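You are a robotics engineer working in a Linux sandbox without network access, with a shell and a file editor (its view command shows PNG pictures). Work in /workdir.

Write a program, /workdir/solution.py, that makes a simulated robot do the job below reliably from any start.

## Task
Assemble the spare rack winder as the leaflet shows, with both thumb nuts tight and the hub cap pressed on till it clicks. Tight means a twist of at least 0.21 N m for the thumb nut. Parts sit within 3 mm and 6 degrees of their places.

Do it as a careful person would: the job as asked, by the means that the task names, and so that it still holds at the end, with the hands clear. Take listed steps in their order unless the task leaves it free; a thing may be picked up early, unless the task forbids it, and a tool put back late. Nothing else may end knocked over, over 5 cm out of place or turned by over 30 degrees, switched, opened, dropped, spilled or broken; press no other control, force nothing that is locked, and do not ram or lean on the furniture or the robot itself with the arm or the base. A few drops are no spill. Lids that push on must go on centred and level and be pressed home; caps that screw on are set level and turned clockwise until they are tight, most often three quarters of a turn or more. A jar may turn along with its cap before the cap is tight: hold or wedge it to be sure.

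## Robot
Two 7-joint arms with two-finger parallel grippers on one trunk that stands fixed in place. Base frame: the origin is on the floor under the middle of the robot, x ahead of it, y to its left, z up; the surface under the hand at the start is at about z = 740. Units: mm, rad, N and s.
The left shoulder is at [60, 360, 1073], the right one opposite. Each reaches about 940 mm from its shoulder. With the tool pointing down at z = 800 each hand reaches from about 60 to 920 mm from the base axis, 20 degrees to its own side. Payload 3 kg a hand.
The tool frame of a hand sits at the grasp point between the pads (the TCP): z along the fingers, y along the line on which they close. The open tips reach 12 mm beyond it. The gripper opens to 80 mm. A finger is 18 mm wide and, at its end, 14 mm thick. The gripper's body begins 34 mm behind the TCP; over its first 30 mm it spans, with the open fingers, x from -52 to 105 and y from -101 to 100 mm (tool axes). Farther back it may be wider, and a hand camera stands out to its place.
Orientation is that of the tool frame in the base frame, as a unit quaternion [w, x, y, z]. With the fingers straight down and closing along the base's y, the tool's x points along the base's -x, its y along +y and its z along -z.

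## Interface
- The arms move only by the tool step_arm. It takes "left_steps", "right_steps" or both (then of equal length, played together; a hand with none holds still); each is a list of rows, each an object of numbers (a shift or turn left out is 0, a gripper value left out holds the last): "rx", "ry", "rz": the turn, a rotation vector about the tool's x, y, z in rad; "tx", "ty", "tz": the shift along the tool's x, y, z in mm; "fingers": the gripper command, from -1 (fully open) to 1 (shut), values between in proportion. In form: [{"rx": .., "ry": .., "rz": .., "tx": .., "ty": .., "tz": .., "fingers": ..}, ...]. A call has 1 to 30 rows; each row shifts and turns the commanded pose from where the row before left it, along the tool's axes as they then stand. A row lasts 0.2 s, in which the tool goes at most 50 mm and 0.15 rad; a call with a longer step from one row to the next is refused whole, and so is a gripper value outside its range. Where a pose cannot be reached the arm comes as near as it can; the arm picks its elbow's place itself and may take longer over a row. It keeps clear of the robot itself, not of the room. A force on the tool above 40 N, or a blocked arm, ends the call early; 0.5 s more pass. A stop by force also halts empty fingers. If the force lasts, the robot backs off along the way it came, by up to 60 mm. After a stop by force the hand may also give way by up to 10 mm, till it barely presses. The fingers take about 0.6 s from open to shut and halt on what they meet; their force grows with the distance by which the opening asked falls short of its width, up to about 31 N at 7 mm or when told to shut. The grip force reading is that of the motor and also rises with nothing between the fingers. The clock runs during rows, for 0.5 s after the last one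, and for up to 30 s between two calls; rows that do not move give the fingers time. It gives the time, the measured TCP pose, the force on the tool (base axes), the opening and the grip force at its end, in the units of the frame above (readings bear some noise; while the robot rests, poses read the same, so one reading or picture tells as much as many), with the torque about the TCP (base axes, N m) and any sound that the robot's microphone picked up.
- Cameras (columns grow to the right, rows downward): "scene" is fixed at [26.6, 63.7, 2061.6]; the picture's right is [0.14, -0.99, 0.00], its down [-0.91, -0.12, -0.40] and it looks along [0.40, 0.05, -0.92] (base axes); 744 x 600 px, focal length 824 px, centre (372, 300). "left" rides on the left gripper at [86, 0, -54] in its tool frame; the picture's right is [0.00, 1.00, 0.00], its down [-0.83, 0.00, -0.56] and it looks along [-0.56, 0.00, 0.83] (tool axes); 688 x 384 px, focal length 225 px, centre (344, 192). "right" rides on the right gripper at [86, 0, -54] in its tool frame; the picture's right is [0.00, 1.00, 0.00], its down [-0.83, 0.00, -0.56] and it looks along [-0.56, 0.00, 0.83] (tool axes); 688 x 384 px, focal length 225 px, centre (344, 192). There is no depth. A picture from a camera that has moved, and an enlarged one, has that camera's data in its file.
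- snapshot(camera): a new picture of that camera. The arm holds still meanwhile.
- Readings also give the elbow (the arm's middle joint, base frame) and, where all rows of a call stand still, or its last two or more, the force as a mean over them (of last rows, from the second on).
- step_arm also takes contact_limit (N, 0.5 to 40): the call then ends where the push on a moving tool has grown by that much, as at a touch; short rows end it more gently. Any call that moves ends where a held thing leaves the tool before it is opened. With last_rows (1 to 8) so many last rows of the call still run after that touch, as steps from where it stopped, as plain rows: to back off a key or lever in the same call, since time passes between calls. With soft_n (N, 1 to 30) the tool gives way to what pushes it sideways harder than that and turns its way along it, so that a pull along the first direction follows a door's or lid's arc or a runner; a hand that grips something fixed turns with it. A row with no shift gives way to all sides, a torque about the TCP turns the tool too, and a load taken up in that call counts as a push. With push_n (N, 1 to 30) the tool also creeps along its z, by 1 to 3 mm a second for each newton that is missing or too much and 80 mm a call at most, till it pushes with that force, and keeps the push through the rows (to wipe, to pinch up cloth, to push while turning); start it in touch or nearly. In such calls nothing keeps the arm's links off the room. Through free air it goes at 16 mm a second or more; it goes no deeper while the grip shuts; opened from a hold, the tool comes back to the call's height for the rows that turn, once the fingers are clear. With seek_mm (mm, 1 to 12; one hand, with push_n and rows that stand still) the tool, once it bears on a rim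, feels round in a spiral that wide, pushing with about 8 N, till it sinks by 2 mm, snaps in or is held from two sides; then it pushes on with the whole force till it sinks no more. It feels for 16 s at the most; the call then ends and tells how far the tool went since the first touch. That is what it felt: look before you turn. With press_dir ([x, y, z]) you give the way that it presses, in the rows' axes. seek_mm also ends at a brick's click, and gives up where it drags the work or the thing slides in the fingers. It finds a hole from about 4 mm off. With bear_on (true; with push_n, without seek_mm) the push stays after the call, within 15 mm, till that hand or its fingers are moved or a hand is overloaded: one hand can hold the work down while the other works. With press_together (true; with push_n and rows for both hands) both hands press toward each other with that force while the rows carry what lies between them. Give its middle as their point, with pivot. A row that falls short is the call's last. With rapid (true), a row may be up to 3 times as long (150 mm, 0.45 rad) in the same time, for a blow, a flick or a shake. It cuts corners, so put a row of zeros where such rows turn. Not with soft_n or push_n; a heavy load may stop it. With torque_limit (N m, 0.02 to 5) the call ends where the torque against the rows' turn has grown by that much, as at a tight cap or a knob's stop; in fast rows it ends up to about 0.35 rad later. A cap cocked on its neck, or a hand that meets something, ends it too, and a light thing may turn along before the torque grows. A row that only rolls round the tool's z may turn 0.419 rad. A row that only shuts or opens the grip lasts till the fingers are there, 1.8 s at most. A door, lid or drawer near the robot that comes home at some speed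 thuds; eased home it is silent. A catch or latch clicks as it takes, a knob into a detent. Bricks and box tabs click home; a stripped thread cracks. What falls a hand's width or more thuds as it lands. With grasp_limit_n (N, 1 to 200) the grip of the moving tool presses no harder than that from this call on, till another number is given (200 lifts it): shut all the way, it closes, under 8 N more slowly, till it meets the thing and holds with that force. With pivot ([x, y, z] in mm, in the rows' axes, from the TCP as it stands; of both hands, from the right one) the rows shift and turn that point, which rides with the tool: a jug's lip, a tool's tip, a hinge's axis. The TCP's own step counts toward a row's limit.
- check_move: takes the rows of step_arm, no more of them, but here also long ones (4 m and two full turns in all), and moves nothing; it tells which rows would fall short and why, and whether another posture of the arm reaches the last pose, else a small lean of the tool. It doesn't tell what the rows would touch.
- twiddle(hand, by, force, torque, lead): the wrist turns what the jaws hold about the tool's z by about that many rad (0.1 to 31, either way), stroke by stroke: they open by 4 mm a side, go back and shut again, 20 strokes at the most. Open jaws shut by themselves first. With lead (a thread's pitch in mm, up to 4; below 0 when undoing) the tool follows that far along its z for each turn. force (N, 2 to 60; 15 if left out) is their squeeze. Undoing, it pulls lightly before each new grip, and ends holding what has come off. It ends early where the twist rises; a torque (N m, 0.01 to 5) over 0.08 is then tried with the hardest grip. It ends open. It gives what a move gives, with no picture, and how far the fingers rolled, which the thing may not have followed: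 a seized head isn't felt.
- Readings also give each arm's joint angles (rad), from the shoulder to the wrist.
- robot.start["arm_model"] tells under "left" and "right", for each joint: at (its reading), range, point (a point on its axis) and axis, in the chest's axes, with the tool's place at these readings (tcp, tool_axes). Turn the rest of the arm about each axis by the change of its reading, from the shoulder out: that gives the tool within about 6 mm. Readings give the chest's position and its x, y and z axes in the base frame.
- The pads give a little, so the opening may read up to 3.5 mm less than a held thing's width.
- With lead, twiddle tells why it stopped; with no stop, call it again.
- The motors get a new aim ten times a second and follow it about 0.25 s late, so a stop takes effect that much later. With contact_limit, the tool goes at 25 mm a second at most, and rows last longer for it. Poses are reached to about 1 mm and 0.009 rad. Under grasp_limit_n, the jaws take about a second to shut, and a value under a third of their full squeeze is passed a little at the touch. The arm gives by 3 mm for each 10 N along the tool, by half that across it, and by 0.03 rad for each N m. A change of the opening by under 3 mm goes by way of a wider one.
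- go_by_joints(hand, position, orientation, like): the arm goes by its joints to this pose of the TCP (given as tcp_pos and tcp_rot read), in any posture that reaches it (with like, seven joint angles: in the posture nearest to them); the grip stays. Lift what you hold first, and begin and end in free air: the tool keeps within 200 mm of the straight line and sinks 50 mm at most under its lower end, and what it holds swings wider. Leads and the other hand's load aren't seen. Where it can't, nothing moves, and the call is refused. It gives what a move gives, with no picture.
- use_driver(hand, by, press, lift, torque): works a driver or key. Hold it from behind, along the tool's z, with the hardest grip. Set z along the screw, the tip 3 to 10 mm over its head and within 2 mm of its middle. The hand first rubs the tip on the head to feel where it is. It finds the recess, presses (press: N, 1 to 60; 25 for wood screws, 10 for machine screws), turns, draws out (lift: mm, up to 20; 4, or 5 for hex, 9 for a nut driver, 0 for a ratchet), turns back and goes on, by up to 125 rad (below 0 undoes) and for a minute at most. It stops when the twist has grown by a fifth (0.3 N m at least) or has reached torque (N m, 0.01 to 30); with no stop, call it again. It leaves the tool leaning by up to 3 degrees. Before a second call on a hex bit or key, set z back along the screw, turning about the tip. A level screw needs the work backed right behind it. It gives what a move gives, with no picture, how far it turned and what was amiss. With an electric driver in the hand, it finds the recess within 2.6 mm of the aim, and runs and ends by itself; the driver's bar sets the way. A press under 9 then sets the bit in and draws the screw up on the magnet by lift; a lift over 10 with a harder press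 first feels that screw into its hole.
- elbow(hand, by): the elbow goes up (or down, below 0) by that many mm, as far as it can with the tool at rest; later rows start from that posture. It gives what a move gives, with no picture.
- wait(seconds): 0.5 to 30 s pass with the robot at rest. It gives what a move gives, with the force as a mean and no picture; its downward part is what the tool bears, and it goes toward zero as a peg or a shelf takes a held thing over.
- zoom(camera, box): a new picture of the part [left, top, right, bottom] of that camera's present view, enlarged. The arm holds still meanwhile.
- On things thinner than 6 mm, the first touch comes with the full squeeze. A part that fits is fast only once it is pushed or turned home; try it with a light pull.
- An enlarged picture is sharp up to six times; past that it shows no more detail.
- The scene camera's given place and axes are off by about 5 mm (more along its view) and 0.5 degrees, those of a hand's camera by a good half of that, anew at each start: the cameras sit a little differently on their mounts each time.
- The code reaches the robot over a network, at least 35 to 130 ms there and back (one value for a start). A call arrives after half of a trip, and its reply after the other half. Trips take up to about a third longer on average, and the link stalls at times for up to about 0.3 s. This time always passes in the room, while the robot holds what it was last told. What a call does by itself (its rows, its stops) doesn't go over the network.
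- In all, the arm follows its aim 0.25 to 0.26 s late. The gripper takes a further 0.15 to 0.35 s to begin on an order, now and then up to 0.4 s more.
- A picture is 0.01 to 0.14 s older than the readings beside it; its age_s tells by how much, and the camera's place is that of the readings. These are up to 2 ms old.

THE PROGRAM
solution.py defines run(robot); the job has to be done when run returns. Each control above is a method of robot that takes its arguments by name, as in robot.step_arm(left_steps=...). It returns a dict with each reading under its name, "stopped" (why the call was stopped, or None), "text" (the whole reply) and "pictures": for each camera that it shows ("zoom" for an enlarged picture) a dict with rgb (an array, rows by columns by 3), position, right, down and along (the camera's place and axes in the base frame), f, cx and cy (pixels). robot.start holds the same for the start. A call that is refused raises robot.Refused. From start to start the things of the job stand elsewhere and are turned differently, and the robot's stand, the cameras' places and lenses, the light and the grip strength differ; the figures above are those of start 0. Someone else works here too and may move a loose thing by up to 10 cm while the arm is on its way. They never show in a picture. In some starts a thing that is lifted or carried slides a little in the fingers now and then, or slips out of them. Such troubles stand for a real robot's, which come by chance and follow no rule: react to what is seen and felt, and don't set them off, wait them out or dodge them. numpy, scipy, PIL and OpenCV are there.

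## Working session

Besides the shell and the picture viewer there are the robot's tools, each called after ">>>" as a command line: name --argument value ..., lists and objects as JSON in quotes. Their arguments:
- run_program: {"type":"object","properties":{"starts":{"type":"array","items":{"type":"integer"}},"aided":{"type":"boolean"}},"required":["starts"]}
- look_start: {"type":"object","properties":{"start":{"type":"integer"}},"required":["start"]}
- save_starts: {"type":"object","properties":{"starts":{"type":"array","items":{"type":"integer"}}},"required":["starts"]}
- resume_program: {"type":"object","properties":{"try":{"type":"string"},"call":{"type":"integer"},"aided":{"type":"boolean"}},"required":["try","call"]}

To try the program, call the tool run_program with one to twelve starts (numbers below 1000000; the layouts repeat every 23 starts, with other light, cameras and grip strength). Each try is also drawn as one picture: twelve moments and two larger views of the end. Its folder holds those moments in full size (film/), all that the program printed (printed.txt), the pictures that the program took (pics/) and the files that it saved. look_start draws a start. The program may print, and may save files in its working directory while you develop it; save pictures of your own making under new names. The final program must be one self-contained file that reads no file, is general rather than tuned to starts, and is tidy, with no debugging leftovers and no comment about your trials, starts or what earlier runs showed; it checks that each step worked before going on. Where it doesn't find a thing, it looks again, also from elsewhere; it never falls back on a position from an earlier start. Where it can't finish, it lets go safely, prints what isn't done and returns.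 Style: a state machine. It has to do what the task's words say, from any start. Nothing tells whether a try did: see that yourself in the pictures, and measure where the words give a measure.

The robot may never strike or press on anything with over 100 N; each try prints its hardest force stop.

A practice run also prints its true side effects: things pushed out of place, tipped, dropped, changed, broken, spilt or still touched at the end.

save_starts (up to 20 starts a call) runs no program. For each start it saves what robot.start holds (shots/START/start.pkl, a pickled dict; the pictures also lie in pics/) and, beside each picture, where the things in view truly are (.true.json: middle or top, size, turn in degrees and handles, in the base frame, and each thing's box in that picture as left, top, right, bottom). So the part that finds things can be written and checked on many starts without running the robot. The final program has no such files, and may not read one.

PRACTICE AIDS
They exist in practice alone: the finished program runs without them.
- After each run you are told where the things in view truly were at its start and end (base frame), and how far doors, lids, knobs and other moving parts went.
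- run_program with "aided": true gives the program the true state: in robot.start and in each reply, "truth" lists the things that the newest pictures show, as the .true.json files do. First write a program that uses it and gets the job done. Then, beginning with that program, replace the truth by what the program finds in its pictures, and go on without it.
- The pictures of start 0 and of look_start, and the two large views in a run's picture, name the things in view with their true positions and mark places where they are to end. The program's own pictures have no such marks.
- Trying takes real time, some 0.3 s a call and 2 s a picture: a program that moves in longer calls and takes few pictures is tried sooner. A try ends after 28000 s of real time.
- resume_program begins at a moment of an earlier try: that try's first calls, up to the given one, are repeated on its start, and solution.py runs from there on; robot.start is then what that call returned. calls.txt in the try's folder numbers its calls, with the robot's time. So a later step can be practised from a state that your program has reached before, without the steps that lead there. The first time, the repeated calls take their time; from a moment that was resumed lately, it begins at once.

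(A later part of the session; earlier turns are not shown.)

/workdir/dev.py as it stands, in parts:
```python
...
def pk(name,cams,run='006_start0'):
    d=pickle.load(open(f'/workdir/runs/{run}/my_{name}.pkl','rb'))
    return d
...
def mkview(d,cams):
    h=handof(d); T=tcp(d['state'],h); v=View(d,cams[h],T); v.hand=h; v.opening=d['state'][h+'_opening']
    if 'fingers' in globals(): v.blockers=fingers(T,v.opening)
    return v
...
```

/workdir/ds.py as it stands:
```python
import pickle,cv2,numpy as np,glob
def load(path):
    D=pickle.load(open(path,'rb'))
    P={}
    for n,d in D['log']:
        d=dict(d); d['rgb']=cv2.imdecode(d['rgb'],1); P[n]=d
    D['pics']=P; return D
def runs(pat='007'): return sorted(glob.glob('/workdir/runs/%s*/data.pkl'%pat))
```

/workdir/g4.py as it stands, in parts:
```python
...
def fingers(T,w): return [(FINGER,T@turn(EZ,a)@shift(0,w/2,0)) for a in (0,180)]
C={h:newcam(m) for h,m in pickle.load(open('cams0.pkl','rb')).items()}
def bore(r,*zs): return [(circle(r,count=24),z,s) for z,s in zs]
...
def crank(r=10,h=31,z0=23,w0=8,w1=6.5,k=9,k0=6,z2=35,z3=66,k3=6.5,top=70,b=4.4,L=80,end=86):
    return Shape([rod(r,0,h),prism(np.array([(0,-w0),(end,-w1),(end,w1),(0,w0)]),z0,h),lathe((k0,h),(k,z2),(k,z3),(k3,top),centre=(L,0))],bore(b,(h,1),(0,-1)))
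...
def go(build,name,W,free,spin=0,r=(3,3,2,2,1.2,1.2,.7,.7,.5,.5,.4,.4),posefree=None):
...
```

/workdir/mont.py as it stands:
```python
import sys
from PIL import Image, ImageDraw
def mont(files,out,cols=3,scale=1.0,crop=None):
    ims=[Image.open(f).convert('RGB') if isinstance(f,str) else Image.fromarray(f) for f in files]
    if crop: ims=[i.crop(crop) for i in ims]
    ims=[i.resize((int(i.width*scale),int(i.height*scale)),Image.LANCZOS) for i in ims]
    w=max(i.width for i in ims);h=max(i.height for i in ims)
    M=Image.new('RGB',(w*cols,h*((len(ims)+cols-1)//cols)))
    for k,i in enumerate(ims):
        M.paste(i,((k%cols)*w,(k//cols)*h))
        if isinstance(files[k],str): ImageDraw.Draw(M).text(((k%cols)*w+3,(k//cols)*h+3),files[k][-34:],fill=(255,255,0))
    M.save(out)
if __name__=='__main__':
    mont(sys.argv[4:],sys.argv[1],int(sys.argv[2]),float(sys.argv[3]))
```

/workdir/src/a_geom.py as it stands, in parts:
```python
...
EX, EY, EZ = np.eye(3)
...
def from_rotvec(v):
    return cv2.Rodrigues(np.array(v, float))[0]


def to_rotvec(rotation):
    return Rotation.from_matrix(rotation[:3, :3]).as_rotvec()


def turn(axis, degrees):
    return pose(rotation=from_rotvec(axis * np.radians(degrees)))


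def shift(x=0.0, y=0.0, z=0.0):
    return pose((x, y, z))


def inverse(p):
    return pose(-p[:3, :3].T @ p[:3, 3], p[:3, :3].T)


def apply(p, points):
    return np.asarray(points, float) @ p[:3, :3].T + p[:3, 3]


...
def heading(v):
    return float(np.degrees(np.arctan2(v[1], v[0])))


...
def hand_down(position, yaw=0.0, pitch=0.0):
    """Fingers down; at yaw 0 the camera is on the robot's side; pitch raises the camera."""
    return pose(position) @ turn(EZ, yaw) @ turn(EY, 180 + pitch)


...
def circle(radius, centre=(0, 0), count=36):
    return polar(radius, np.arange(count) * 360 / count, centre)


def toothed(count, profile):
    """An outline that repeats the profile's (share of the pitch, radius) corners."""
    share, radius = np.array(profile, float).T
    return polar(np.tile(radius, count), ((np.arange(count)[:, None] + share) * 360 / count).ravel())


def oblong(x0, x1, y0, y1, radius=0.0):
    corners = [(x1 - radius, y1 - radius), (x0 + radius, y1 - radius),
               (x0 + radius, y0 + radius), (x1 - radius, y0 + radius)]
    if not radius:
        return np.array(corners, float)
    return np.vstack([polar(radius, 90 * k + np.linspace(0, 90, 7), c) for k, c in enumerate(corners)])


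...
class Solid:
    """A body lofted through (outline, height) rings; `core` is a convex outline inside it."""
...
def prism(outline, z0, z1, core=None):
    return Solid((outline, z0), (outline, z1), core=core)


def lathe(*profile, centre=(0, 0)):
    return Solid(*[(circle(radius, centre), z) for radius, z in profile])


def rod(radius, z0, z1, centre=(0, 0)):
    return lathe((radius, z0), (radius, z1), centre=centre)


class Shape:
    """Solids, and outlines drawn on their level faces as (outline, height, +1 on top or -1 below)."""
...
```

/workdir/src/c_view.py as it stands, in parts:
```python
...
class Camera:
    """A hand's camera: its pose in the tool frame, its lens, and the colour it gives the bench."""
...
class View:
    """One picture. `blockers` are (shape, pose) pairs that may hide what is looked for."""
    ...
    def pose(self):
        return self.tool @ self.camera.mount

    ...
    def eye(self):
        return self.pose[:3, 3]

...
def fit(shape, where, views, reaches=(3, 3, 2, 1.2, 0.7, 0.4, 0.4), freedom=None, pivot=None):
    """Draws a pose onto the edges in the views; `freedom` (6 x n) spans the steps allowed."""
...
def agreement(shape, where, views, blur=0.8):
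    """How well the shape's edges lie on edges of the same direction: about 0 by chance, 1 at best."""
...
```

```bash
cd /workdir && sed -i 's/cams0.pkl/cams0b.pkl/' g4.py && cat > t4.py <<'E'
exec(open('g4.py').read().split("if __name__")[0])
SENSE=-1
L=[]
pf=[1,1,1,0,0,1]
go(ratchet,'ratchet_wheel3',shift(485,225,740),'tip root t hub h b lean',30,posefree=pf)
go(large,'large_gear2',shift(438,378,740),'tip root t hub h b a c',360/46,posefree=pf)
go(small,'small_gear4',shift(667,339,749),'tip root t b a c',360/14,posefree=pf)
L+=go(pawl,'pawl5',shift(710,68,740)@turn(EZ,92)@shift(-10.5,0,0),'r h b z0 z1 x1 y1 x2 y2 w w2',posefree=pf)
L+=go(drum,'wire_drum1',shift(462,91,740),'r f w h b',posefree=pf)
go(sleeve,'spacer_sleeve6',shift(500,-20,740),'r h b',posefree=pf)
L+=go(nut,'thumb_nut11',shift(440,-170,740),'r r2 z0 h boss b a',36,posefree=pf)
L+=go(cap,'hub_cap12',shift(707,-63,749),'r h1 r2 h',posefree=pf)
mont(L,'v/a.png',3)
L=go(cover,'cover_plate8',shift(713,-190,757)@turn(EZ,-90),'l w t b x0 tw y0 y1',posefree=pf)
V=[mkview(pk(f'crank_handle9_{i}',0),C) for i in range(3)]
best=max(((agreement(crank(),W,V,4),k,W) for k,W in enumerate([shift(590,-113,758)@turn(EZ,a)@turn(EX,s)@shift(-39.5,0,-35) for a in (-101,79) for s in(90,-90)])),key=lambda t:t[0]); print(best[:2])
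L+=go(crank,'crank_handle9',best[2],'r h z0 w0 w1 k k0 z2 z3 k3 top L end')
mont(L,'v/b.png',3)
E
time python3 t4.py
```

```text
ratchet_wheel3 agree 0.605200431717543
{'tip': 16.04, 'root': 12.63, 't': 10.0, 'hub': 7.92, 'h': 26.02, 'b': 4.35, 'lean': 0.07} rms [0.16 0.09 0.09]
 pose [484.31 225.16 739.94] [-0.09 -0.11  2.35]
  agree 0.6153476687364119
large_gear2 agree 0.22230840863484935
{'tip': 35.35, 'root': 32.27, 't': 7.97, 'hub': 11.97, 'h': 18.6, 'b': 4.27, 'a': 0.08, 'c': 0.25} rms [0.11 0.14 0.14]
 pose [437.52 378.31 739.85] [0.33 0.38 1.44]
  agree 0.24699295891480647
small_gear4 agree 0.577690498310931
{'tip': 12.79, 'root': 9.87, 't': 19.95, 'b': 4.39, 'a': 0.11, 'c': 0.32} rms [0.14 0.08 0.07]
 pose [667.13 339.46 748.96] [-0.35 -0.42  6.57]
  agree 0.6629387067232234
pawl5 agree 0.8534729407396434
{'r': 6.91, 'h': 19.6, 'b': 3.31, 'z0': 0.47, 'z1': 8.76, 'x1': 27.68, 'y1': -0.91, 'x2': 24.03, 'y2': 3.37, 'w': 5.36, 'w2': 5.7} rms [0.09 0.07 0.1 ]
 pose [710.96  56.69 739.97] [-0.61 -0.61 90.75]
  agree 0.8748107564500481
wire_drum1 agree 0.8226554190784664
{'r': 27.03, 'f': 1.52, 'w': 26.32, 'h': 13.16, 'b': 4.32} rms [0.1 0.1 0.1]
 pose [461.9   91.18 740.18] [ 0.14 -0.49  1.3 ]
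  agree 0.8430089548302432
spacer_sleeve6 agree 0.8398280712707714
{'r': 8.91, 'h': 47.1, 'b': 4.52} rms [0.13 0.05 0.06]
 pose [499.76 -20.26 740.44] [0.15 0.19 2.09]
  agree 0.882308463843157
thumb_nut11 agree 0.5618874040867263
{'r': 13.77, 'r2': 13.43, 'z0': 3.4, 'h': 13.3, 'boss': 9.26, 'b': 4.22, 'a': 0.27} rms [0.12 0.12 0.12]
 pose [ 439.98 -169.14  742.03] [1.25 0.45 0.95]
  agree 0.6214315426961273
hub_cap12 agree 0.5677474015900095
{'r': 10.42, 'h1': 12.75, 'r2': 7.7, 'h': 15.53, 'b': 4.0} rms [0.06 0.11 0.1 ]
 pose [706.72 -62.83 749.8 ] [ 0.24  0.29 -0.32]
  agree 0.6201957826925667
cover_plate8 agree 0.8903622963742672
{'l': 85.88, 'w': 21.96, 't': 7.7, 'b': 4.9, 'x0': -45.1, 'tw': 9.78, 'y0': 2.49, 'y1': 14.33} rms [0.15 0.11 0.12]
 pose [ 713.22 -189.71  757.21] [ -0.     0.21 -89.86]
  agree 0.9034347189494137
(np.float64(0.3597425774858625), 0)
crank_handle9 agree 0.614049008007793
{'r': 10.03, 'h': 29.77, 'z0': 22.08, 'w0': 7.66, 'w1': 5.74, 'k': 8.94, 'k0': 5.4, 'z2': 35.7, 'z3': 67.38, 'k3': 6.72, 'top': 70.25, 'b': 4.4, 'L': 80.08, 'end': 85.72} rms [0.13 0.13 0.11]
 pose [632.32 -80.58 759.14] [ 63.73 -76.11 -78.76]
  agree 0.6901538907111694
real	0m25.292s
user	0m27.596s
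sys	0m0.592s
```

View /workdir/v/a.png

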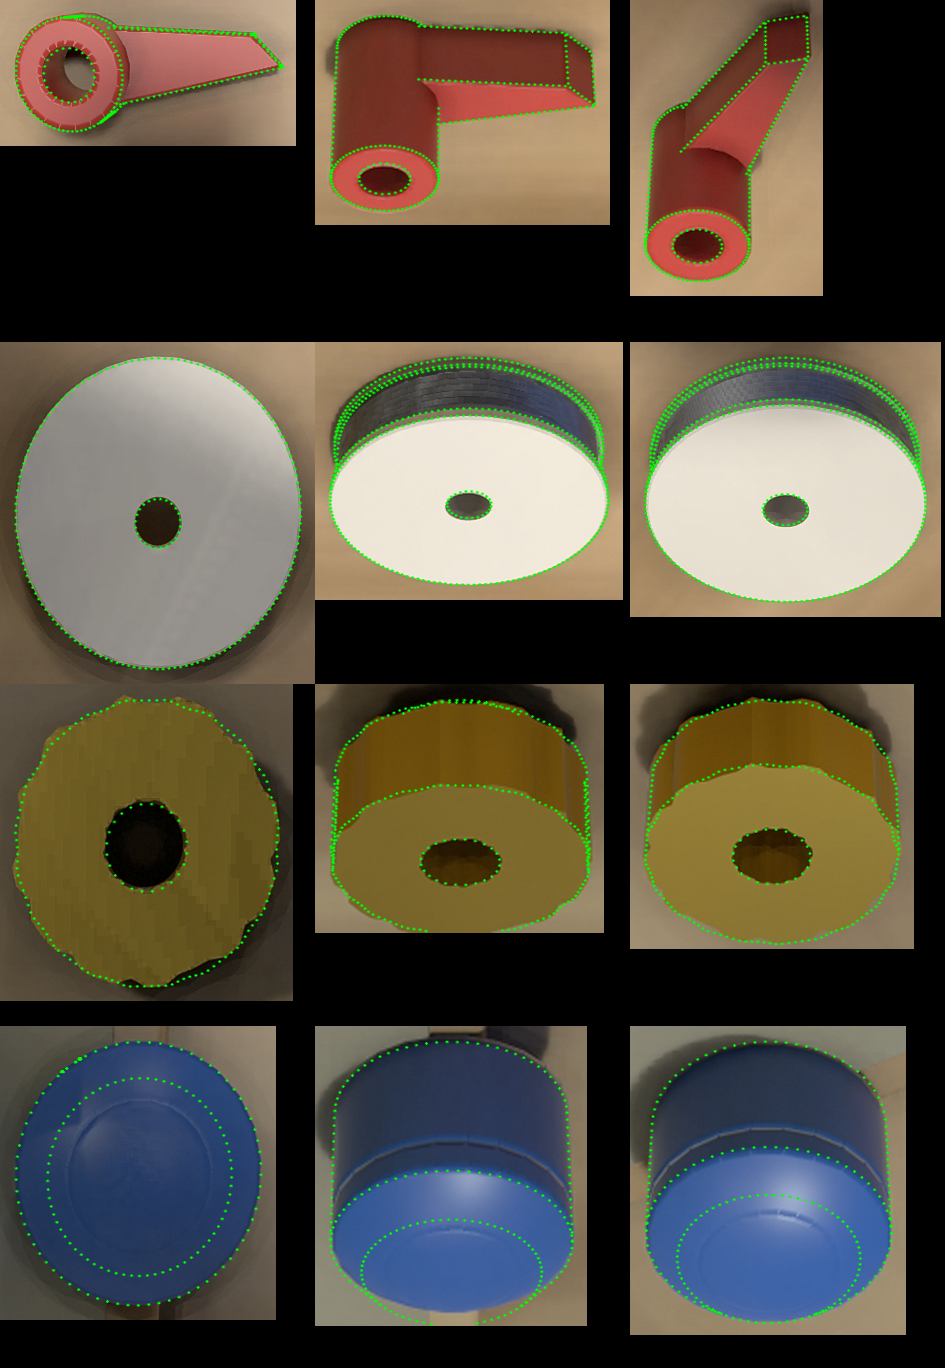

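View /workdir/v/b.png

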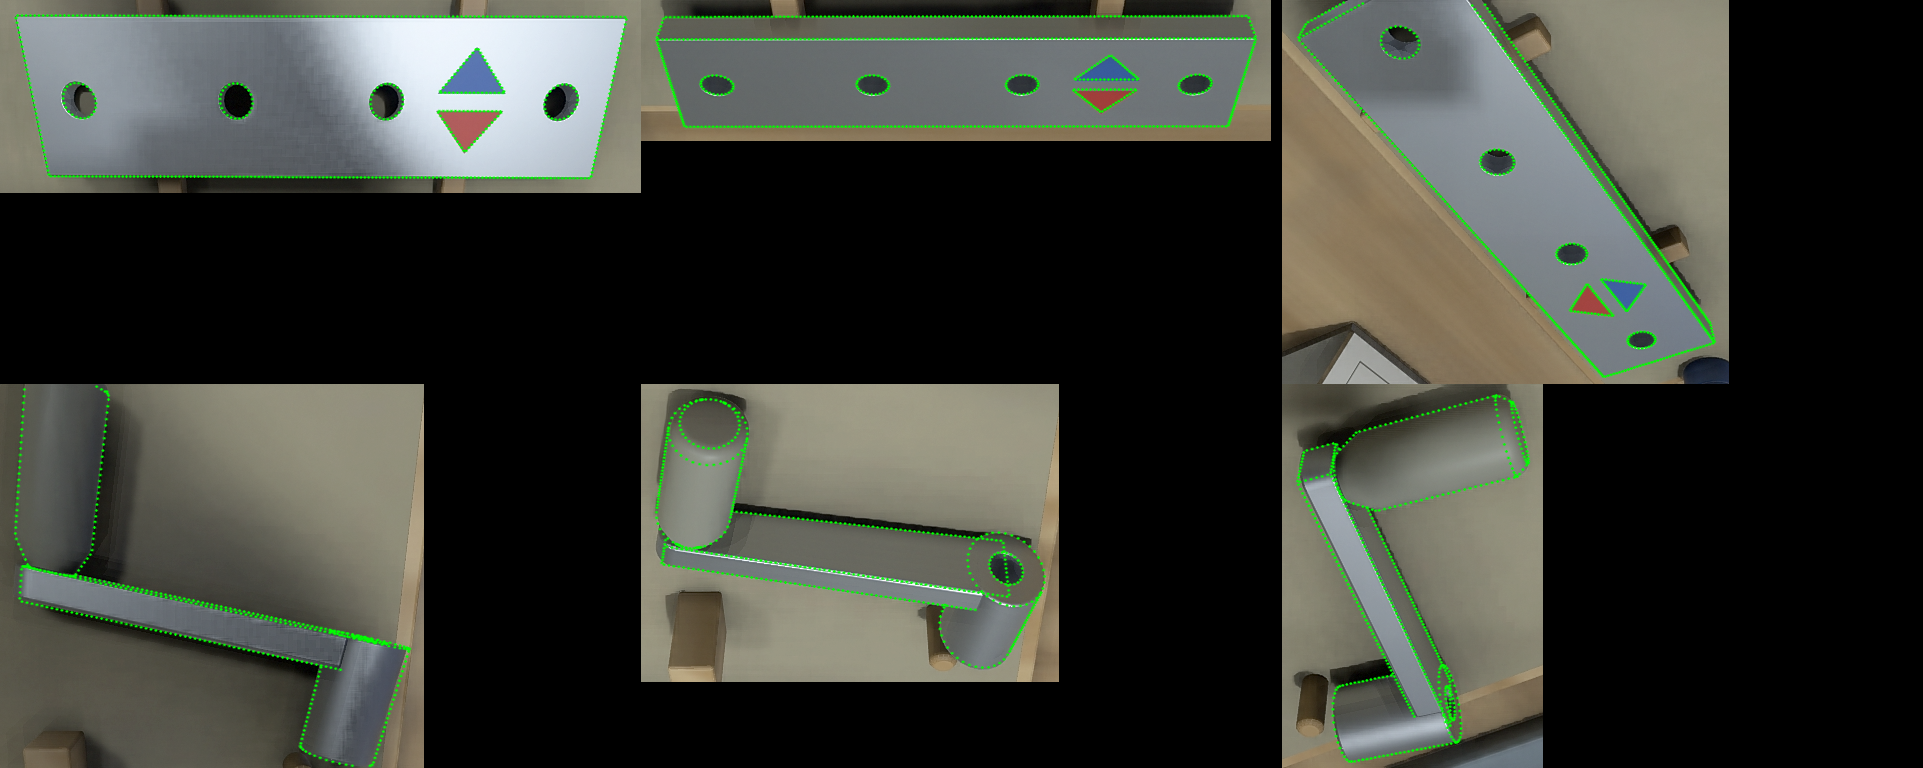

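```bash
cd /workdir && cat > t5.py <<'E'
exec(open('dev.py').read())
L=[]
for p in ds.runs():
    D=ds.load(p); names=[n for n in D['pics'] if not n.startswith(('sv','plate','cal'))]
    print(p,names, D.keys())
    for n in names:
        if ('nut' in n or 'cap' in n) and p[-11:-9] in('27','34','42','44','35'): L.append(D['pics'][n]['rgb'][:,150:540])
mont(L,'v/a.png',6,0.75)
E
python3 t5.py
```

```text
/workdir/runs/007_start24/data.pkl ['pawl5_0_left', 'pawl5_1_left', 'small_gear4_0_left', 'small_gear4_1_left', 'large_gear2_0_left', 'large_gear2_1_left', 'crank_handle9_0_right', 'crank_handle9_1_right', 'cover_plate8_0_right', 'cover_plate8_1_right', 'hub_cap12_0_right', 'hub_cap12_1_right'] dict_keys(['truth', 'plate', 'log', 'pics'])
/workdir/runs/007_start25/data.pkl ['wire_drum0_0_left', 'wire_drum0_1_left', 'large_gear2_0_left', 'large_gear2_1_left', 'wire_drum1_0_left', 'wire_drum1_1_left', 'crank_handle9_0_right', 'crank_handle9_1_right', 'spacer_sleeve7_0_right', 'spacer_sleeve7_1_right', 'hub_cap12_0_right', 'hub_cap12_1_right'] dict_keys(['truth', 'plate', 'log', 'pics'])
/workdir/runs/007_start26/data.pkl ['crank_handle9_0_left', 'crank_handle9_1_left', 'pawl5_0_left', 'pawl5_1_left', 'small_gear4_0_left', 'small_gear4_1_left', 'thumb_nut11_0_right', 'thumb_nut11_1_right', 'spacer_sleeve6_0_right', 'spacer_sleeve6_1_right', 'cover_plate8_0_right', 'cover_plate8_1_right'] dict_keys(['truth', 'plate', 'log', 'pics'])
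/workdir/runs/007_start27/data.pkl ['wire_drum0_0_left', 'wire_drum0_1_left', 'large_gear2_0_left', 'large_gear2_1_left', 'crank_handle9_0_right', 'crank_handle9_1_right', 'hub_cap12_0_right', 'hub_cap12_1_right', 'thumb_nut11_0_right', 'thumb_nut11_1_right', 'spacer_sleeve6_0_right', 'spacer_sleeve6_1_right'] dict_keys(['truth', 'plate', 'log', 'pics'])
/workdir/runs/007_start28/data.pkl ['large_gear2_0_left', 'large_gear2_1_left', 'crank_handle9_0_left', 'crank_handle9_1_left', 'small_gear4_0_left', 'small_gear4_1_left', 'spacer_sleeve6_0_right', 'spacer_sleeve6_1_right', 'cover_plate8_0_right', 'cover_plate8_1_right', 'hub_cap12_0_right', 'hub_cap12_1_right'] dict_keys(['truth', 'plate', 'log', 'pics'])
/workdir/runs/007_start29/data.pkl ['crank_handle9_0_left', 'crank_handle9_1_left', 'hub_cap12_0_left', 'hub_cap12_1_left', 'thumb_nut10_0_left', 'thumb_nut10_1_left', 'large_gear2_0_left', 'large_gear2_1_left', 'wire_drum0_0_left', 'wire_drum0_1_left', 'spacer_sleeve6_0_right', 'spacer_sleeve6_1_right'] dict_keys(['truth', 'plate', 'log', 'pics'])
/workdir/runs/007_start30/data.pkl ['pawl5_0_left', 'pawl5_1_left', 'wire_drum1_0_left', 'wire_drum1_1_left', 'crank_handle9_0_right', 'crank_handle9_1_right', 'cover_plate8_0_right', 'cover_plate8_1_right', 'thumb_nut10_0_right', 'thumb_nut10_1_right', 'hub_cap12_0_right', 'hub_cap12_1_right'] dict_keys(['truth', 'plate', 'log', 'pics'])
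/workdir/runs/007_start34/data.pkl ['wire_drum0_0_left', 'wire_drum0_1_left', 'wire_drum1_0_left', 'wire_drum1_1_left', 'ratchet_wheel3_0_left', 'ratchet_wheel3_1_left', 'large_gear2_0_left', 'large_gear2_1_left', 'crank_handle9_0_right', 'crank_handle9_1_right', 'thumb_nut11_0_right', 'thumb_nut11_1_right'] dict_keys(['truth', 'plate', 'log', 'pics'])
/workdir/runs/007_start35/data.pkl ['large_gear2_0_left', 'large_gear2_1_left', 'pawl5_0_left', 'pawl5_1_left', 'wire_drum1_0_left', 'wire_drum1_1_left', 'spacer_sleeve7_0_right', 'spacer_sleeve7_1_right', 'crank_handle9_0_right', 'crank_handle9_1_right', 'thumb_nut10_0_right', 'thumb_nut10_1_right'] dict_keys(['truth', 'plate', 'log', 'pics'])
/workdir/runs/007_start42/data.pkl ['thumb_nut11_0_left', 'thumb_nut11_1_left', 'wire_drum1_0_left', 'wire_drum1_1_left', 'crank_handle9_0_right', 'crank_handle9_1_right', 'hub_cap12_0_right', 'hub_cap12_1_right', 'spacer_sleeve6_0_right', 'spacer_sleeve6_1_right', 'cover_plate8_0_right', 'cover_plate8_1_right'] dict_keys(['truth', 'plate', 'log', 'pics'])
/workdir/runs/007_start44/data.pkl ['ratchet_wheel3_0_left', 'ratchet_wheel3_1_left', 'small_gear4_0_left', 'small_gear4_1_left', 'wire_drum1_0_left', 'wire_drum1_1_left', 'pawl5_0_left', 'pawl5_1_left', 'crank_handle9_0_right', 'crank_handle9_1_right', 'thumb_nut11_0_right', 'thumb_nut11_1_right'] dict_keys(['truth', 'plate', 'log', 'pics'])
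/workdir/runs/007_start45/data.pkl ['small_gear4_0_left', 'small_gear4_1_left', 'pawl5_0_left', 'pawl5_1_left', 'thumb_nut11_0_left', 'thumb_nut11_1_left', 'thumb_nut10_0_left', 'thumb_nut10_1_left', 'crank_handle9_0_right', 'crank_handle9_1_right', 'cover_plate8_0_right', 'cover_plate8_1_right'] dict_keys(['truth', 'plate', 'log', 'pics'])
```

View /workdir/v/a.png

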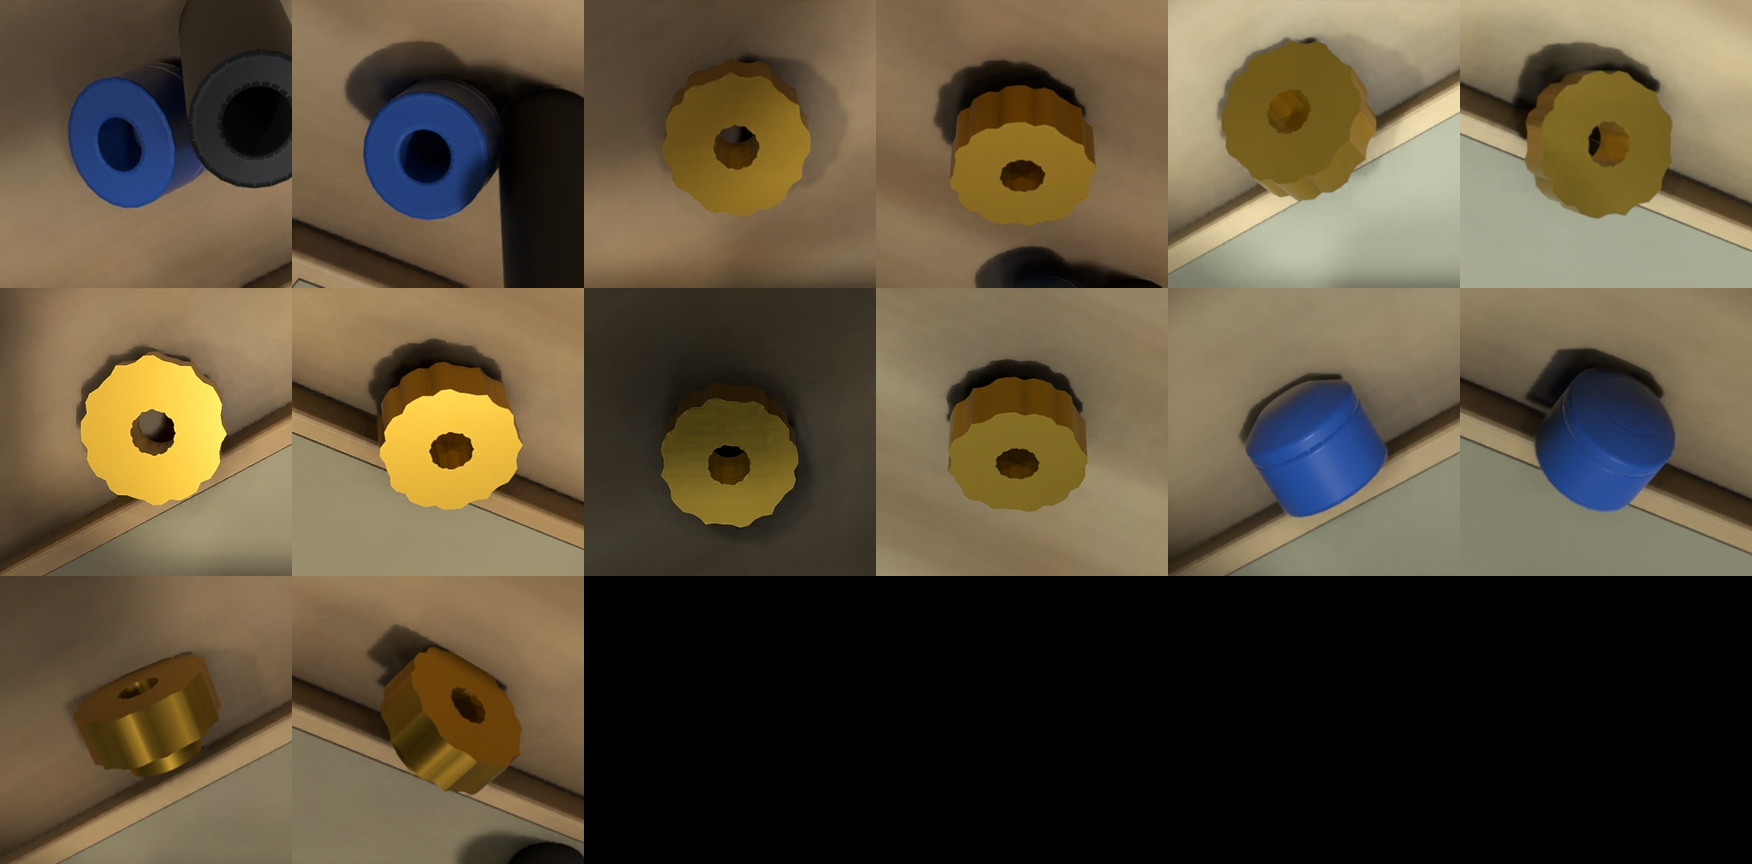

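```bash
cd /workdir && cat > src/b_parts.py <<'E'
# --------------------------------------------------------------------------
# The winder. Each part has its origin under its bore, with z up the bore.
# --------------------------------------------------------------------------

TABLE = 740.0
PLATE_TOP = 8.0
# Posts on the wall plate: x, y, radius, height of the tip.
POSTS = {"left stud": (-72, 0, 3.9, 76.5), "axle": (-20, 0, 3.9, 65.2), "shaft": (25, 0, 3.9, 104),
         "right stud": (72, 0, 3.9, 76.5), "pin": (50, -30, 2.6, 29), "stop": (31, -36.4, 3, 16.5)}


def box(x0, x1, y0, y1, z0, z1):
    return prism(oblong(x0, x1, y0, y1), z0, z1)


def bore(radius, height, x=0.0):
    return [(circle(radius, (x, 0), 24), 0, -1), (circle(radius, (x, 0), 24), height, 1)]


def wheel(teeth, profile, height):
    return prism(toothed(teeth, profile), 0, height, core=circle(min(r for _, r in profile)))


PLATE = Shape(
    [prism(oblong(-104.7, 104.7, -49.9, 49.9, 12), 1.5, PLATE_TOP)]
    + [lathe((r, PLATE_TOP), (r, top - 1), (r - 1, top), centre=(x, y)) for x, y, r, top in POSTS.values()],
    [(circle(2.5, (92 * a, 37 * b), 18), PLATE_TOP, 1) for a in (-1, 1) for b in (-1, 1)]
    + [(oblong(-75.2, -15, -47, -34.7), PLATE_TOP, 1)], spacing=2)
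RATCHET = Shape([wheel(12, [(0, 16), (0.06, 12.6)], 10), rod(7.9, 10, 26)], bore(4.4, 26), spacing=0.8)
PAWL = Shape([rod(6.95, 0, 19.8), prism([(4, -4.7), (27.7, -1.3), (24.1, 3), (4, 5.2)], 0.5, 8.8)],
             bore(3.3, 19.8), spacing=0.8)
DRUM = Shape([rod(27, 0.3, 1.8), rod(26.2, 1.8, 12), rod(27, 12, 13.7)], bore(4.4, 13.7))
LARGE_GEAR = Shape([wheel(46, [(-0.27, 32.3), (-0.09, 35.3), (0.09, 35.3), (0.27, 32.3)], 8), rod(12, 8, 18.6)],
                   bore(4.3, 18.6), spacing=1.5)
SMALL_GEAR = Shape([wheel(14, [(-0.32, 9.9), (-0.11, 12.8), (0.11, 12.8), (0.32, 9.9)], 20)], bore(4.4, 20))
SLEEVE = Shape([rod(8.9, 0, 47.3)], bore(4.5, 47.3))
COVER = Shape([box(-86, 86, -22, 22, 0, 7.9)],
              [ring for x in (-72, -20, 25, 72) for ring in bore(4.9, 7.9, x)]
              + [(np.array([(-55, 2.4 * s), (-35, 2.4 * s), (-45, 14.3 * s)]), 7.9, 1) for s in (1, -1)])
NUT = Shape([rod(8, 0, 5), rod(13.55, 5, 15)], bore(4.2, 15), spacing=0.8)
CRANK = Shape([rod(10, 0, 30), prism([(6.5, -7.5), (85.7, -5.8), (85.7, 5.8), (6.5, 7.5)], 22, 30),
               lathe((5.4, 30), (9, 35.7), (9, 67.2), (6.7, 70), centre=(80, 0))], bore(4.4, 30))
CAP = Shape([lathe((10.4, 0), (10.4, 12.8), (6.3, 15), (1, 16))], bore(4.4, 16)[:1], spacing=0.8)

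# One finger, from the face of its pad outward along y.
FINGER = Shape([box(-9.5, 9.5, -0.5, 15, -10, 12.5), box(-11, 11, 11, 27, -40, -21),
                Solid((oblong(-11, 11, 15, 27), -27), (oblong(-9.5, 9.5, 8, 15), -10))], spacing=50)


def fingers(tool, opening):
    return [(FINGER, tool @ turn(EZ, a) @ shift(0, opening / 2, 0)) for a in (0, 180)]
E
cat > x_rig.py <<'E'
import pickle,time
np.set_printoptions(precision=2,suppress=True,linewidth=200)
def finger_value(opening): return float(np.clip(1-opening/40,-1,1))
class Rig:
    def __init__(self,robot):
        self.robot,self.now=robot,robot.start; self.log=[]; self.n=0
    def call(self,control,**arguments):
        reply=getattr(self.robot,control)(**arguments)
        if 'left_tcp_pos' in reply: self.now=reply
        return reply
class Arm:
    def __init__(self,rig,name,mount):
        self.rig,self.name=rig,name
        self.camera=Camera.__new__(Camera); self.camera.mount=np.array(mount); self.camera.f=224.9; self.camera.middle=np.array([344.,192])
    def read(self,k): return np.array(self.rig.now[self.name+'_'+k],float)
    @property
    def tool(self):
        w,x,y,z=self.read('tcp_rot'); return pose(self.read('tcp_pos'),Rotation.from_quat([x,y,z,w]).as_matrix())
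    def rows(self,targets,step=45,swing=0.14):
        rows=[];here=self.tool
        for target in targets:
            d=target[:3,3]-here[:3,3]; rv=to_rotvec(inverse(here)@target)
            n=int(max(1,np.ceil(np.linalg.norm(d)/step),np.ceil(np.linalg.norm(rv)/swing)))
            for k in range(n):
                t=(here[:3,:3]@from_rotvec(rv*k/n)).T@d/n
                rows.append(dict(zip(('tx','ty','tz','rx','ry','rz'),map(float,[*t,*(rv/n)]))))
            here=target
        return rows
    def play(self,rows,**o):
        for i in range(0,len(rows),30):
            r=self.rig.call('step_arm',**{self.name+'_steps':rows[i:i+30]},**o)
            if r['stopped']: break
        return r
    def say(self,label,r=None):
        r=r or self.rig.now
        print(label,self.name,'t',r['clock'],'p',self.tool[:3,3],'F',self.read('force'),'T',self.read('wrist_torque'),'op',self.read('opening'),self.read('grip_force'),r['stopped'] or '',{k:v for k,v in r.items() if 'sound' in k or 'heard' in k})
    def go(self,*targets,step=45,swing=0.14,opening=None,hold=2,**o):
        rows=self.rows(targets,step,swing)+[{'tx':0.0}]*hold
        if opening is not None: rows[0]['fingers']=finger_value(opening)
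        return self.play(rows,**o)
    def settle(self,target,tol=0.3):
        for i in range(4):
            e=target[:3,3]-self.tool[:3,3]; a=np.degrees(np.linalg.norm(to_rotvec(inverse(self.tool)@target)))
            if np.linalg.norm(e)<tol and a<0.4: break
            self.go(target,hold=1)
        print('  settle',i,target[:3,3]-self.tool[:3,3],np.degrees(to_rotvec(target@inverse(self.tool))))
    def grip(self,opening,**o):
        return self.play([{'fingers':finger_value(opening)}],**o)
    def look(self,points,name):
        c=self.camera; loc=apply(inverse(self.tool@c.mount),points); uv=c.middle+c.f*loc[:,:2]/loc[:,2:]
        lo=np.clip(uv.min(0)-8,0,None); hi=np.minimum(uv.max(0)+8,(688,384))
        p=self.rig.call('zoom',camera=self.name,box=[int(lo[0]),int(lo[1]),int(hi[0]),int(hi[1])])['pictures']['zoom']
        v=View(p,c,self.tool,fingers(self.tool,float(self.read('opening'))))
        d=dict(p); d['state']={k:v for k,v in self.rig.now.items() if k not in('pictures','text','arm_model')}
        pickle.dump(d,open('my_%s.pkl'%name,'wb')); cv2.imwrite('my_%s.png'%name,p['rgb'][...,::-1])
        return v
    def view(self,points,yaw,angle,z,name,pitch=0):
        P=(points.min(0)+points.max(0))/2; T=hand_down((0,0,z),yaw,pitch); eye=(T@self.camera.mount)[:3,3]
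        want=P+apply(turn(EZ,yaw),[-(eye[2]-P[2])*np.tan(np.radians(angle)),0,eye[2]-P[2]])
        self.go(pose(want-eye)@T); return self.look(points,name)
def show(W): return '%s tilt %s yaw %.1f'%(W[:3,3],np.degrees(W[:2,2]),heading(W[:3,0]))
def spin_fit(sh,W,V,period):
    W=fit(sh,W,V,freedom=np.eye(6)[:,:3])
    if period: W=max((W@turn(EZ,a) for a in np.linspace(0,period,8,endpoint=False)),key=lambda w:agreement(sh,w,V))
    return fit(sh,W,V,(1,1,.6,.4,.4))
E
python3 - <<'E'
import pickle
m=pickle.load(open('/workdir/cams0b.pkl','rb'))
open('/workdir/x_m0.py','w').write('MOUNTS='+repr({k:v.round(6).tolist() for k,v in m.items()})+'\n')
E
cat > x1.py <<'E'
PL=shift(617.76,70.22,740)@turn(EZ,-90)
def post(n): return apply(PL,(POSTS[n][0],POSTS[n][1],POSTS[n][3]))
def do(a,name,sh,W,period,hz,op,pn,seat,yaw=0,pitch=0,pyaw=0,spin=0,off=(0,0),lowest=0):
    print('=====',name)
    c=apply(W,sh.corners)
    a.go(pose((*a.tool[:2,3],max(900,a.tool[2,3])),a.tool[:3,:3]),opening=op)
    V=[a.view(c,0,5,880,name+'_a'),a.view(c,0,45,870,name+'_b')]
    W=spin_fit(sh,W,V,period); W=pose(W[:3,3])@turn(EZ,heading(W[:3,0])); print('found',show(W),agreement(sh,W,V))
    T=hand_down(apply(W,(0,0,hz)),yaw,pitch); G=inverse(W)@T
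    a.go(shift(0,0,60)@T); a.go(shift(0,0,25)@T,step=20); a.settle(shift(0,0,25)@T)
    r=a.go(T,step=10,contact_limit=6,hold=1); a.say('down',r)
    held=inverse(a.tool)@W
    r=a.grip(0); a.say('grip',r)
    a.go(shift(0,0,30)@T,step=15,hold=1); a.say('lift')
    v=a.look(apply(a.tool@held,sh.corners),name+'_c'); W1=spin_fit(sh,a.tool@held,[v],period); h1=inverse(a.tool)@W1
    print('in hand',show(inverse(held)@h1),agreement(sh,W1,[v]))
    tip=post(pn)
    goal=pose(tip)@turn(EZ,heading(W[:3,0])+pyaw-yaw)
    Tp=goal@inverse(held)
    a.go(pose((*T[:2,3],900),T[:3,:3]),pose((*Tp[:2,3],900),Tp[:3,:3]),shift(0,0,12)@Tp,step=35)
    v=a.look(np.vstack([apply(a.tool@held,sh.corners),tip+[[8,8,-25],[-8,-8,-25]]]),name+'_d'); W1=spin_fit(sh,a.tool@h1,[v],period); h2=inverse(a.tool)@W1
    print('in hand',show(inverse(held)@h2),agreement(sh,W1,[v]))
    d=h2[:3,3]-held[:3,3]
    Tp=shift(*off)@goal@inverse(pose(d)@held)
    a.settle(shift(0,0,3)@Tp)
    depth=min(tip[2]-740-seat+1.5, Tp[2,3]-740-lowest)
    r=a.go(shift(0,0,-depth)@Tp,step=4,contact_limit=6,hold=1); a.say('insert %.1f'%depth,r)
    print('   bottom at',(a.tool@h2)[:3,3]-[*tip[:2],740]); 
    if r['stopped']: print(r['text'][:400])
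    return h2
def free(a,op):
    r=a.grip(op); a.say('release',r)
    if 'sound' in r['text'] or 'heard' in r['text']: print(r['text'][-300:])
    a.go(pose((*a.tool[:2,3],900),a.tool[:3,:3]),step=20); a.say('up')
    a.view(apply(PL,PLATE.corners),0,45,880,'after%d'%a.rig.n); a.rig.n+=1
def run(robot):
    rig=Rig(robot); L=Arm(rig,'left',MOUNTS['left']); R=Arm(rig,'right',MOUNTS['right'])
    r=rig.call('check_move',left_steps=[{'tx':-200.0},{'tx':-500.0}]); print(r)
    r=rig.call('check_move',left_steps=[{'rz':1.0},{'rz':2.0},{'rz':2.0}]); print(r)
    r=rig.call('check_move',left_steps=[{'rz':1.0}]); print(r)
    R.go(hand_down((450,-450,1000)))
    do(L,'ratchet',RATCHET,shift(484.3,225.2,740),30,24,40,'shaft',8,lowest=74); free(L,30)
    do(L,'pawl',PAWL,shift(711,56.7,740)@turn(EZ,91),0,21,36,'pin',8,yaw=21,pitch=-22,pyaw=0); free(L,24)
    do(L,'drum1',DRUM,shift(462,91,740),0,14,76,'axle',8,lowest=36,yaw=-90,pyaw=-90); free(L,64)
    do(L,'drum2',DRUM,shift(583,420,749),0,14,76,'axle',22,lowest=36,yaw=-90,pyaw=-90,off=(1,0)); free(L,64)
    do(L,'large',LARGE_GEAR,shift(437.5,378.3,740),360/46,22,46,'axle',36,lowest=36,yaw=-90,pyaw=-90,off=(0,1.2)); free(L,36)
    do(L,'small',SMALL_GEAR,shift(667,339.5,749),360/14,18,46,'shaft',34,lowest=74); free(L,36)
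E
cat > mk.sh <<'E'
#!/bin/bash
cd /workdir; cat src/a_geom.py src/b_parts.py src/c_view.py x_rig.py x_m0.py "$@" > solution.py
E
chmod +x mk.sh; ./mk.sh x1.py; python3 -c "import solution"
```

```text
(no output)
```

```bash
cd /workdir && sed -i "s/0,21,36,'pin',8,yaw=21,pitch=-22/0,23.5,36,'pin',8,yaw=21,pitch=-15/; s/lowest=36,yaw=-90,pyaw=-90/lowest=44,yaw=60,pyaw=90/" x1.py && ./mk.sh x1.py
```

```text
(no output)
```

>>> run_program --starts '[0]'

```text
start 0: the program ran to its end; ended at 211 s after 159 calls; force stops 0; side effects: none; picture: runs/008_start0/film.png
truly, at the start (base frame, mm): wire drum middle [583.0, 420.0, 756.0], turned -90.0 degrees; wire drum middle [462.0, 91.0, 747.0], turned -70.0 degrees; large gear middle [438.0, 378.0, 749.0], turned 172.0 degrees; ratchet wheel middle [485.0, 225.0, 753.0], turned -115.0 degrees; small gear middle [667.0, 339.0, 759.0], turned 50.0 degrees; pawl middle [710.0, 68.0, 750.0], turned -88.0 degrees; spacer sleeve middle [500.0, -20.0, 764.0], turned 40.0 degrees; spacer sleeve middle [489.0, -82.0, 764.0], turned -28.0 degrees; cover plate middle [713.0, -190.0, 761.0], turned -90.0 degrees; crank handle middle [590.0, -113.0, 758.0], turned -101.0 degrees; thumb nut middle [773.0, 84.0, 747.0], turned 169.0 degrees; thumb nut middle [440.0, -170.0, 747.0], turned -66.0 degrees; hub cap middle [707.0, -63.0, 757.0], turned 68.0 degrees; beige parts board middle [643.0, -190.0, 755.0], turned -90.0 degrees; green parts board middle [643.0, 330.0, 744.0], turned -90.0 degrees; winder wall plate middle [618.0, 70.0, 792.0], turned -90.0 degrees
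truly, at the end (base frame, mm): wire drum middle [618.0, 90.0, 769.0], turned -60.0 degrees; wire drum middle [618.0, 90.0, 755.0], turned -40.0 degrees; large gear middle [618.0, 91.0, 785.0], turned -158.0 degrees; ratchet wheel middle [423.0, 210.0, 753.0], turned -108.0 degrees; small gear middle [617.0, 46.0, 758.0], turned 49.0 degrees; pawl middle [591.0, 30.0, 758.0], turned -110.0 degrees; spacer sleeve middle [500.0, -20.0, 764.0], turned 40.0 degrees; spacer sleeve middle [489.0, -82.0, 764.0], turned -28.0 degrees; cover plate middle [713.0, -190.0, 761.0], turned -90.0 degrees; crank handle middle [590.0, -113.0, 758.0], turned -101.0 degrees; thumb nut middle [773.0, 84.0, 747.0], turned 169.0 degrees; thumb nut middle [440.0, -170.0, 747.0], turned -66.0 degrees; hub cap middle [707.0, -63.0, 757.0], turned 68.0 degrees; winder wall plate middle [618.0, 71.0, 792.0], turned -90.0 degrees; green parts board middle [643.0, 330.0, 744.0], turned -90.0 degrees; beige parts board middle [643.0, -190.0, 755.0], turned -90.0 degrees
] F [-0.8 -0.2 -0.1] T [-0.01  0.    0.02] op 64.5 0.1  {}
===== large
found [437.23 378.54 740.31] tilt [0. 0.] yaw 2.0 0.23878516157691737
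  settle 3 [-0.27 -0.36  0.11] [-0.24 -0.27 -0.  ]
down left t 156.5 p [437.2 378.5 762.8] F [-0.6 -0.5  0. ] T [0.   0.01 0.02] op 46.4 0.0  {}
grip left t 158.4 p [437.3 378.4 762.8] F [0.9 0.4 1.1] T [0.   0.07 0.03] op 22.1 31.5  {}
lift left t 159.6 p [438.2 379.5 792.1] F [ 0.2  0.  -2.1] T [ 0.02  0.02 -0.04] op 22.1 31.0  {}
in hand [-0.02 -0.21 -0.37] tilt [0.2  0.64] yaw 3.9 0.2775173916128329
in hand [-0.16 -0.43  0.04] tilt [0.38 1.16] yaw 3.6 0.26033303259360274
  settle 3 [-0.24  0.22  0.15] [ 0.16 -0.23  0.16]
insert 30.7 left t 171.2 p [617.6  91.1 799. ] F [ 0.7 -3.   0.9] T [-0.03  0.05 -0.04] op 22.1 31.4  {}
   bottom at [ 0.04  0.48 36.55]
release left t 172.7 p [617.7  91.1 799.2] F [ 0.5 -0.1  0. ] T [-0.02 -0.01 -0.02] op 35.9 0.0  {}
up left t 174.8 p [617.1  91.6 898.6] F [ 0.5 -0.9  0.1] T [ 0.01 -0.02 -0.01] op 35.9 0.0  {}
===== small
found [666.85 339.36 748.67] tilt [0. 0.] yaw 6.9 0.7519275918320577
  settle 3 [ 0.85  0.46 -0.63] [0.11 0.23 0.  ]
down left t 193.3 p [667.6 340.2 766.4] F [-0.2 -0.4  0.1] T [ 0.01 -0.01  0.01] op 46.1 0.1  {}
grip left t 195.0 p [667.6 340.3 766.4] F [0.  0.4 1. ] T [ 0.   -0.01 -0.01] op 22.0 30.8  {}
lift left t 196.4 p [666.6 338.7 796.6] F [-0.5 -0.3 -0.6] T [0.   0.04 0.  ] op 22.0 31.0  {}
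in hand [0.05 0.76 0.18] tilt [0.01 0.01] yaw 0.2 0.6892088334885176
in hand [0.37 0.79 0.04] tilt [-0.09 -0.13] yaw 0.3 0.7174024055138393
  settle 3 [-0.66  0.03 -0.41] [-0.    0.23 -0.34]
insert 47.7 left t 206.1 p [618.8  45.1 860. ] F [ 0.7  0.3 -0.1] T [ 0.01 -0.03  0.  ] op 22.0 30.9 stopped in row 3 (left hand): the force on the tool changed by as much as was asked; the commanded pose now lies on the row's line, as far along as the tool got {}
   bottom at [  0.59  -0.13 102.3 ]
clock: 206.1
left_tcp_pos: [618.8, 45.1, 860.0]
left_tcp_rot: [-0.002, -0.003, 1.0, 0.003]
left_force: [0.7, 0.3, -0.1]
left_wrist_torque: [0.01, -0.03, 0.0]
left_opening: 22.0
left_grip_force: 30.9
left_joint angles: [1.442, 1.002, -1.114, 1.782, 1.026, 1.077, -0.056]
left_elbow: [170.9, 86.1, 1211.8]
right_tcp_pos: [451.3, -448.4, 1001.6]
right_tcp_rot: [0.0, 0.0, 1.0, 0.0]
right_force: [0.4, 1.
release left t 207.8 p [619.5  44.2 859.8] F [0.4 0.  0. ] T [0.03 0.01 0.01] op 35.9 0.3  {}
up left t 209.4 p [619.   45.8 900.4] F [0.  0.5 1.1] T [-0.01  0.01  0.  ] op 35.9 0.1  {}
```

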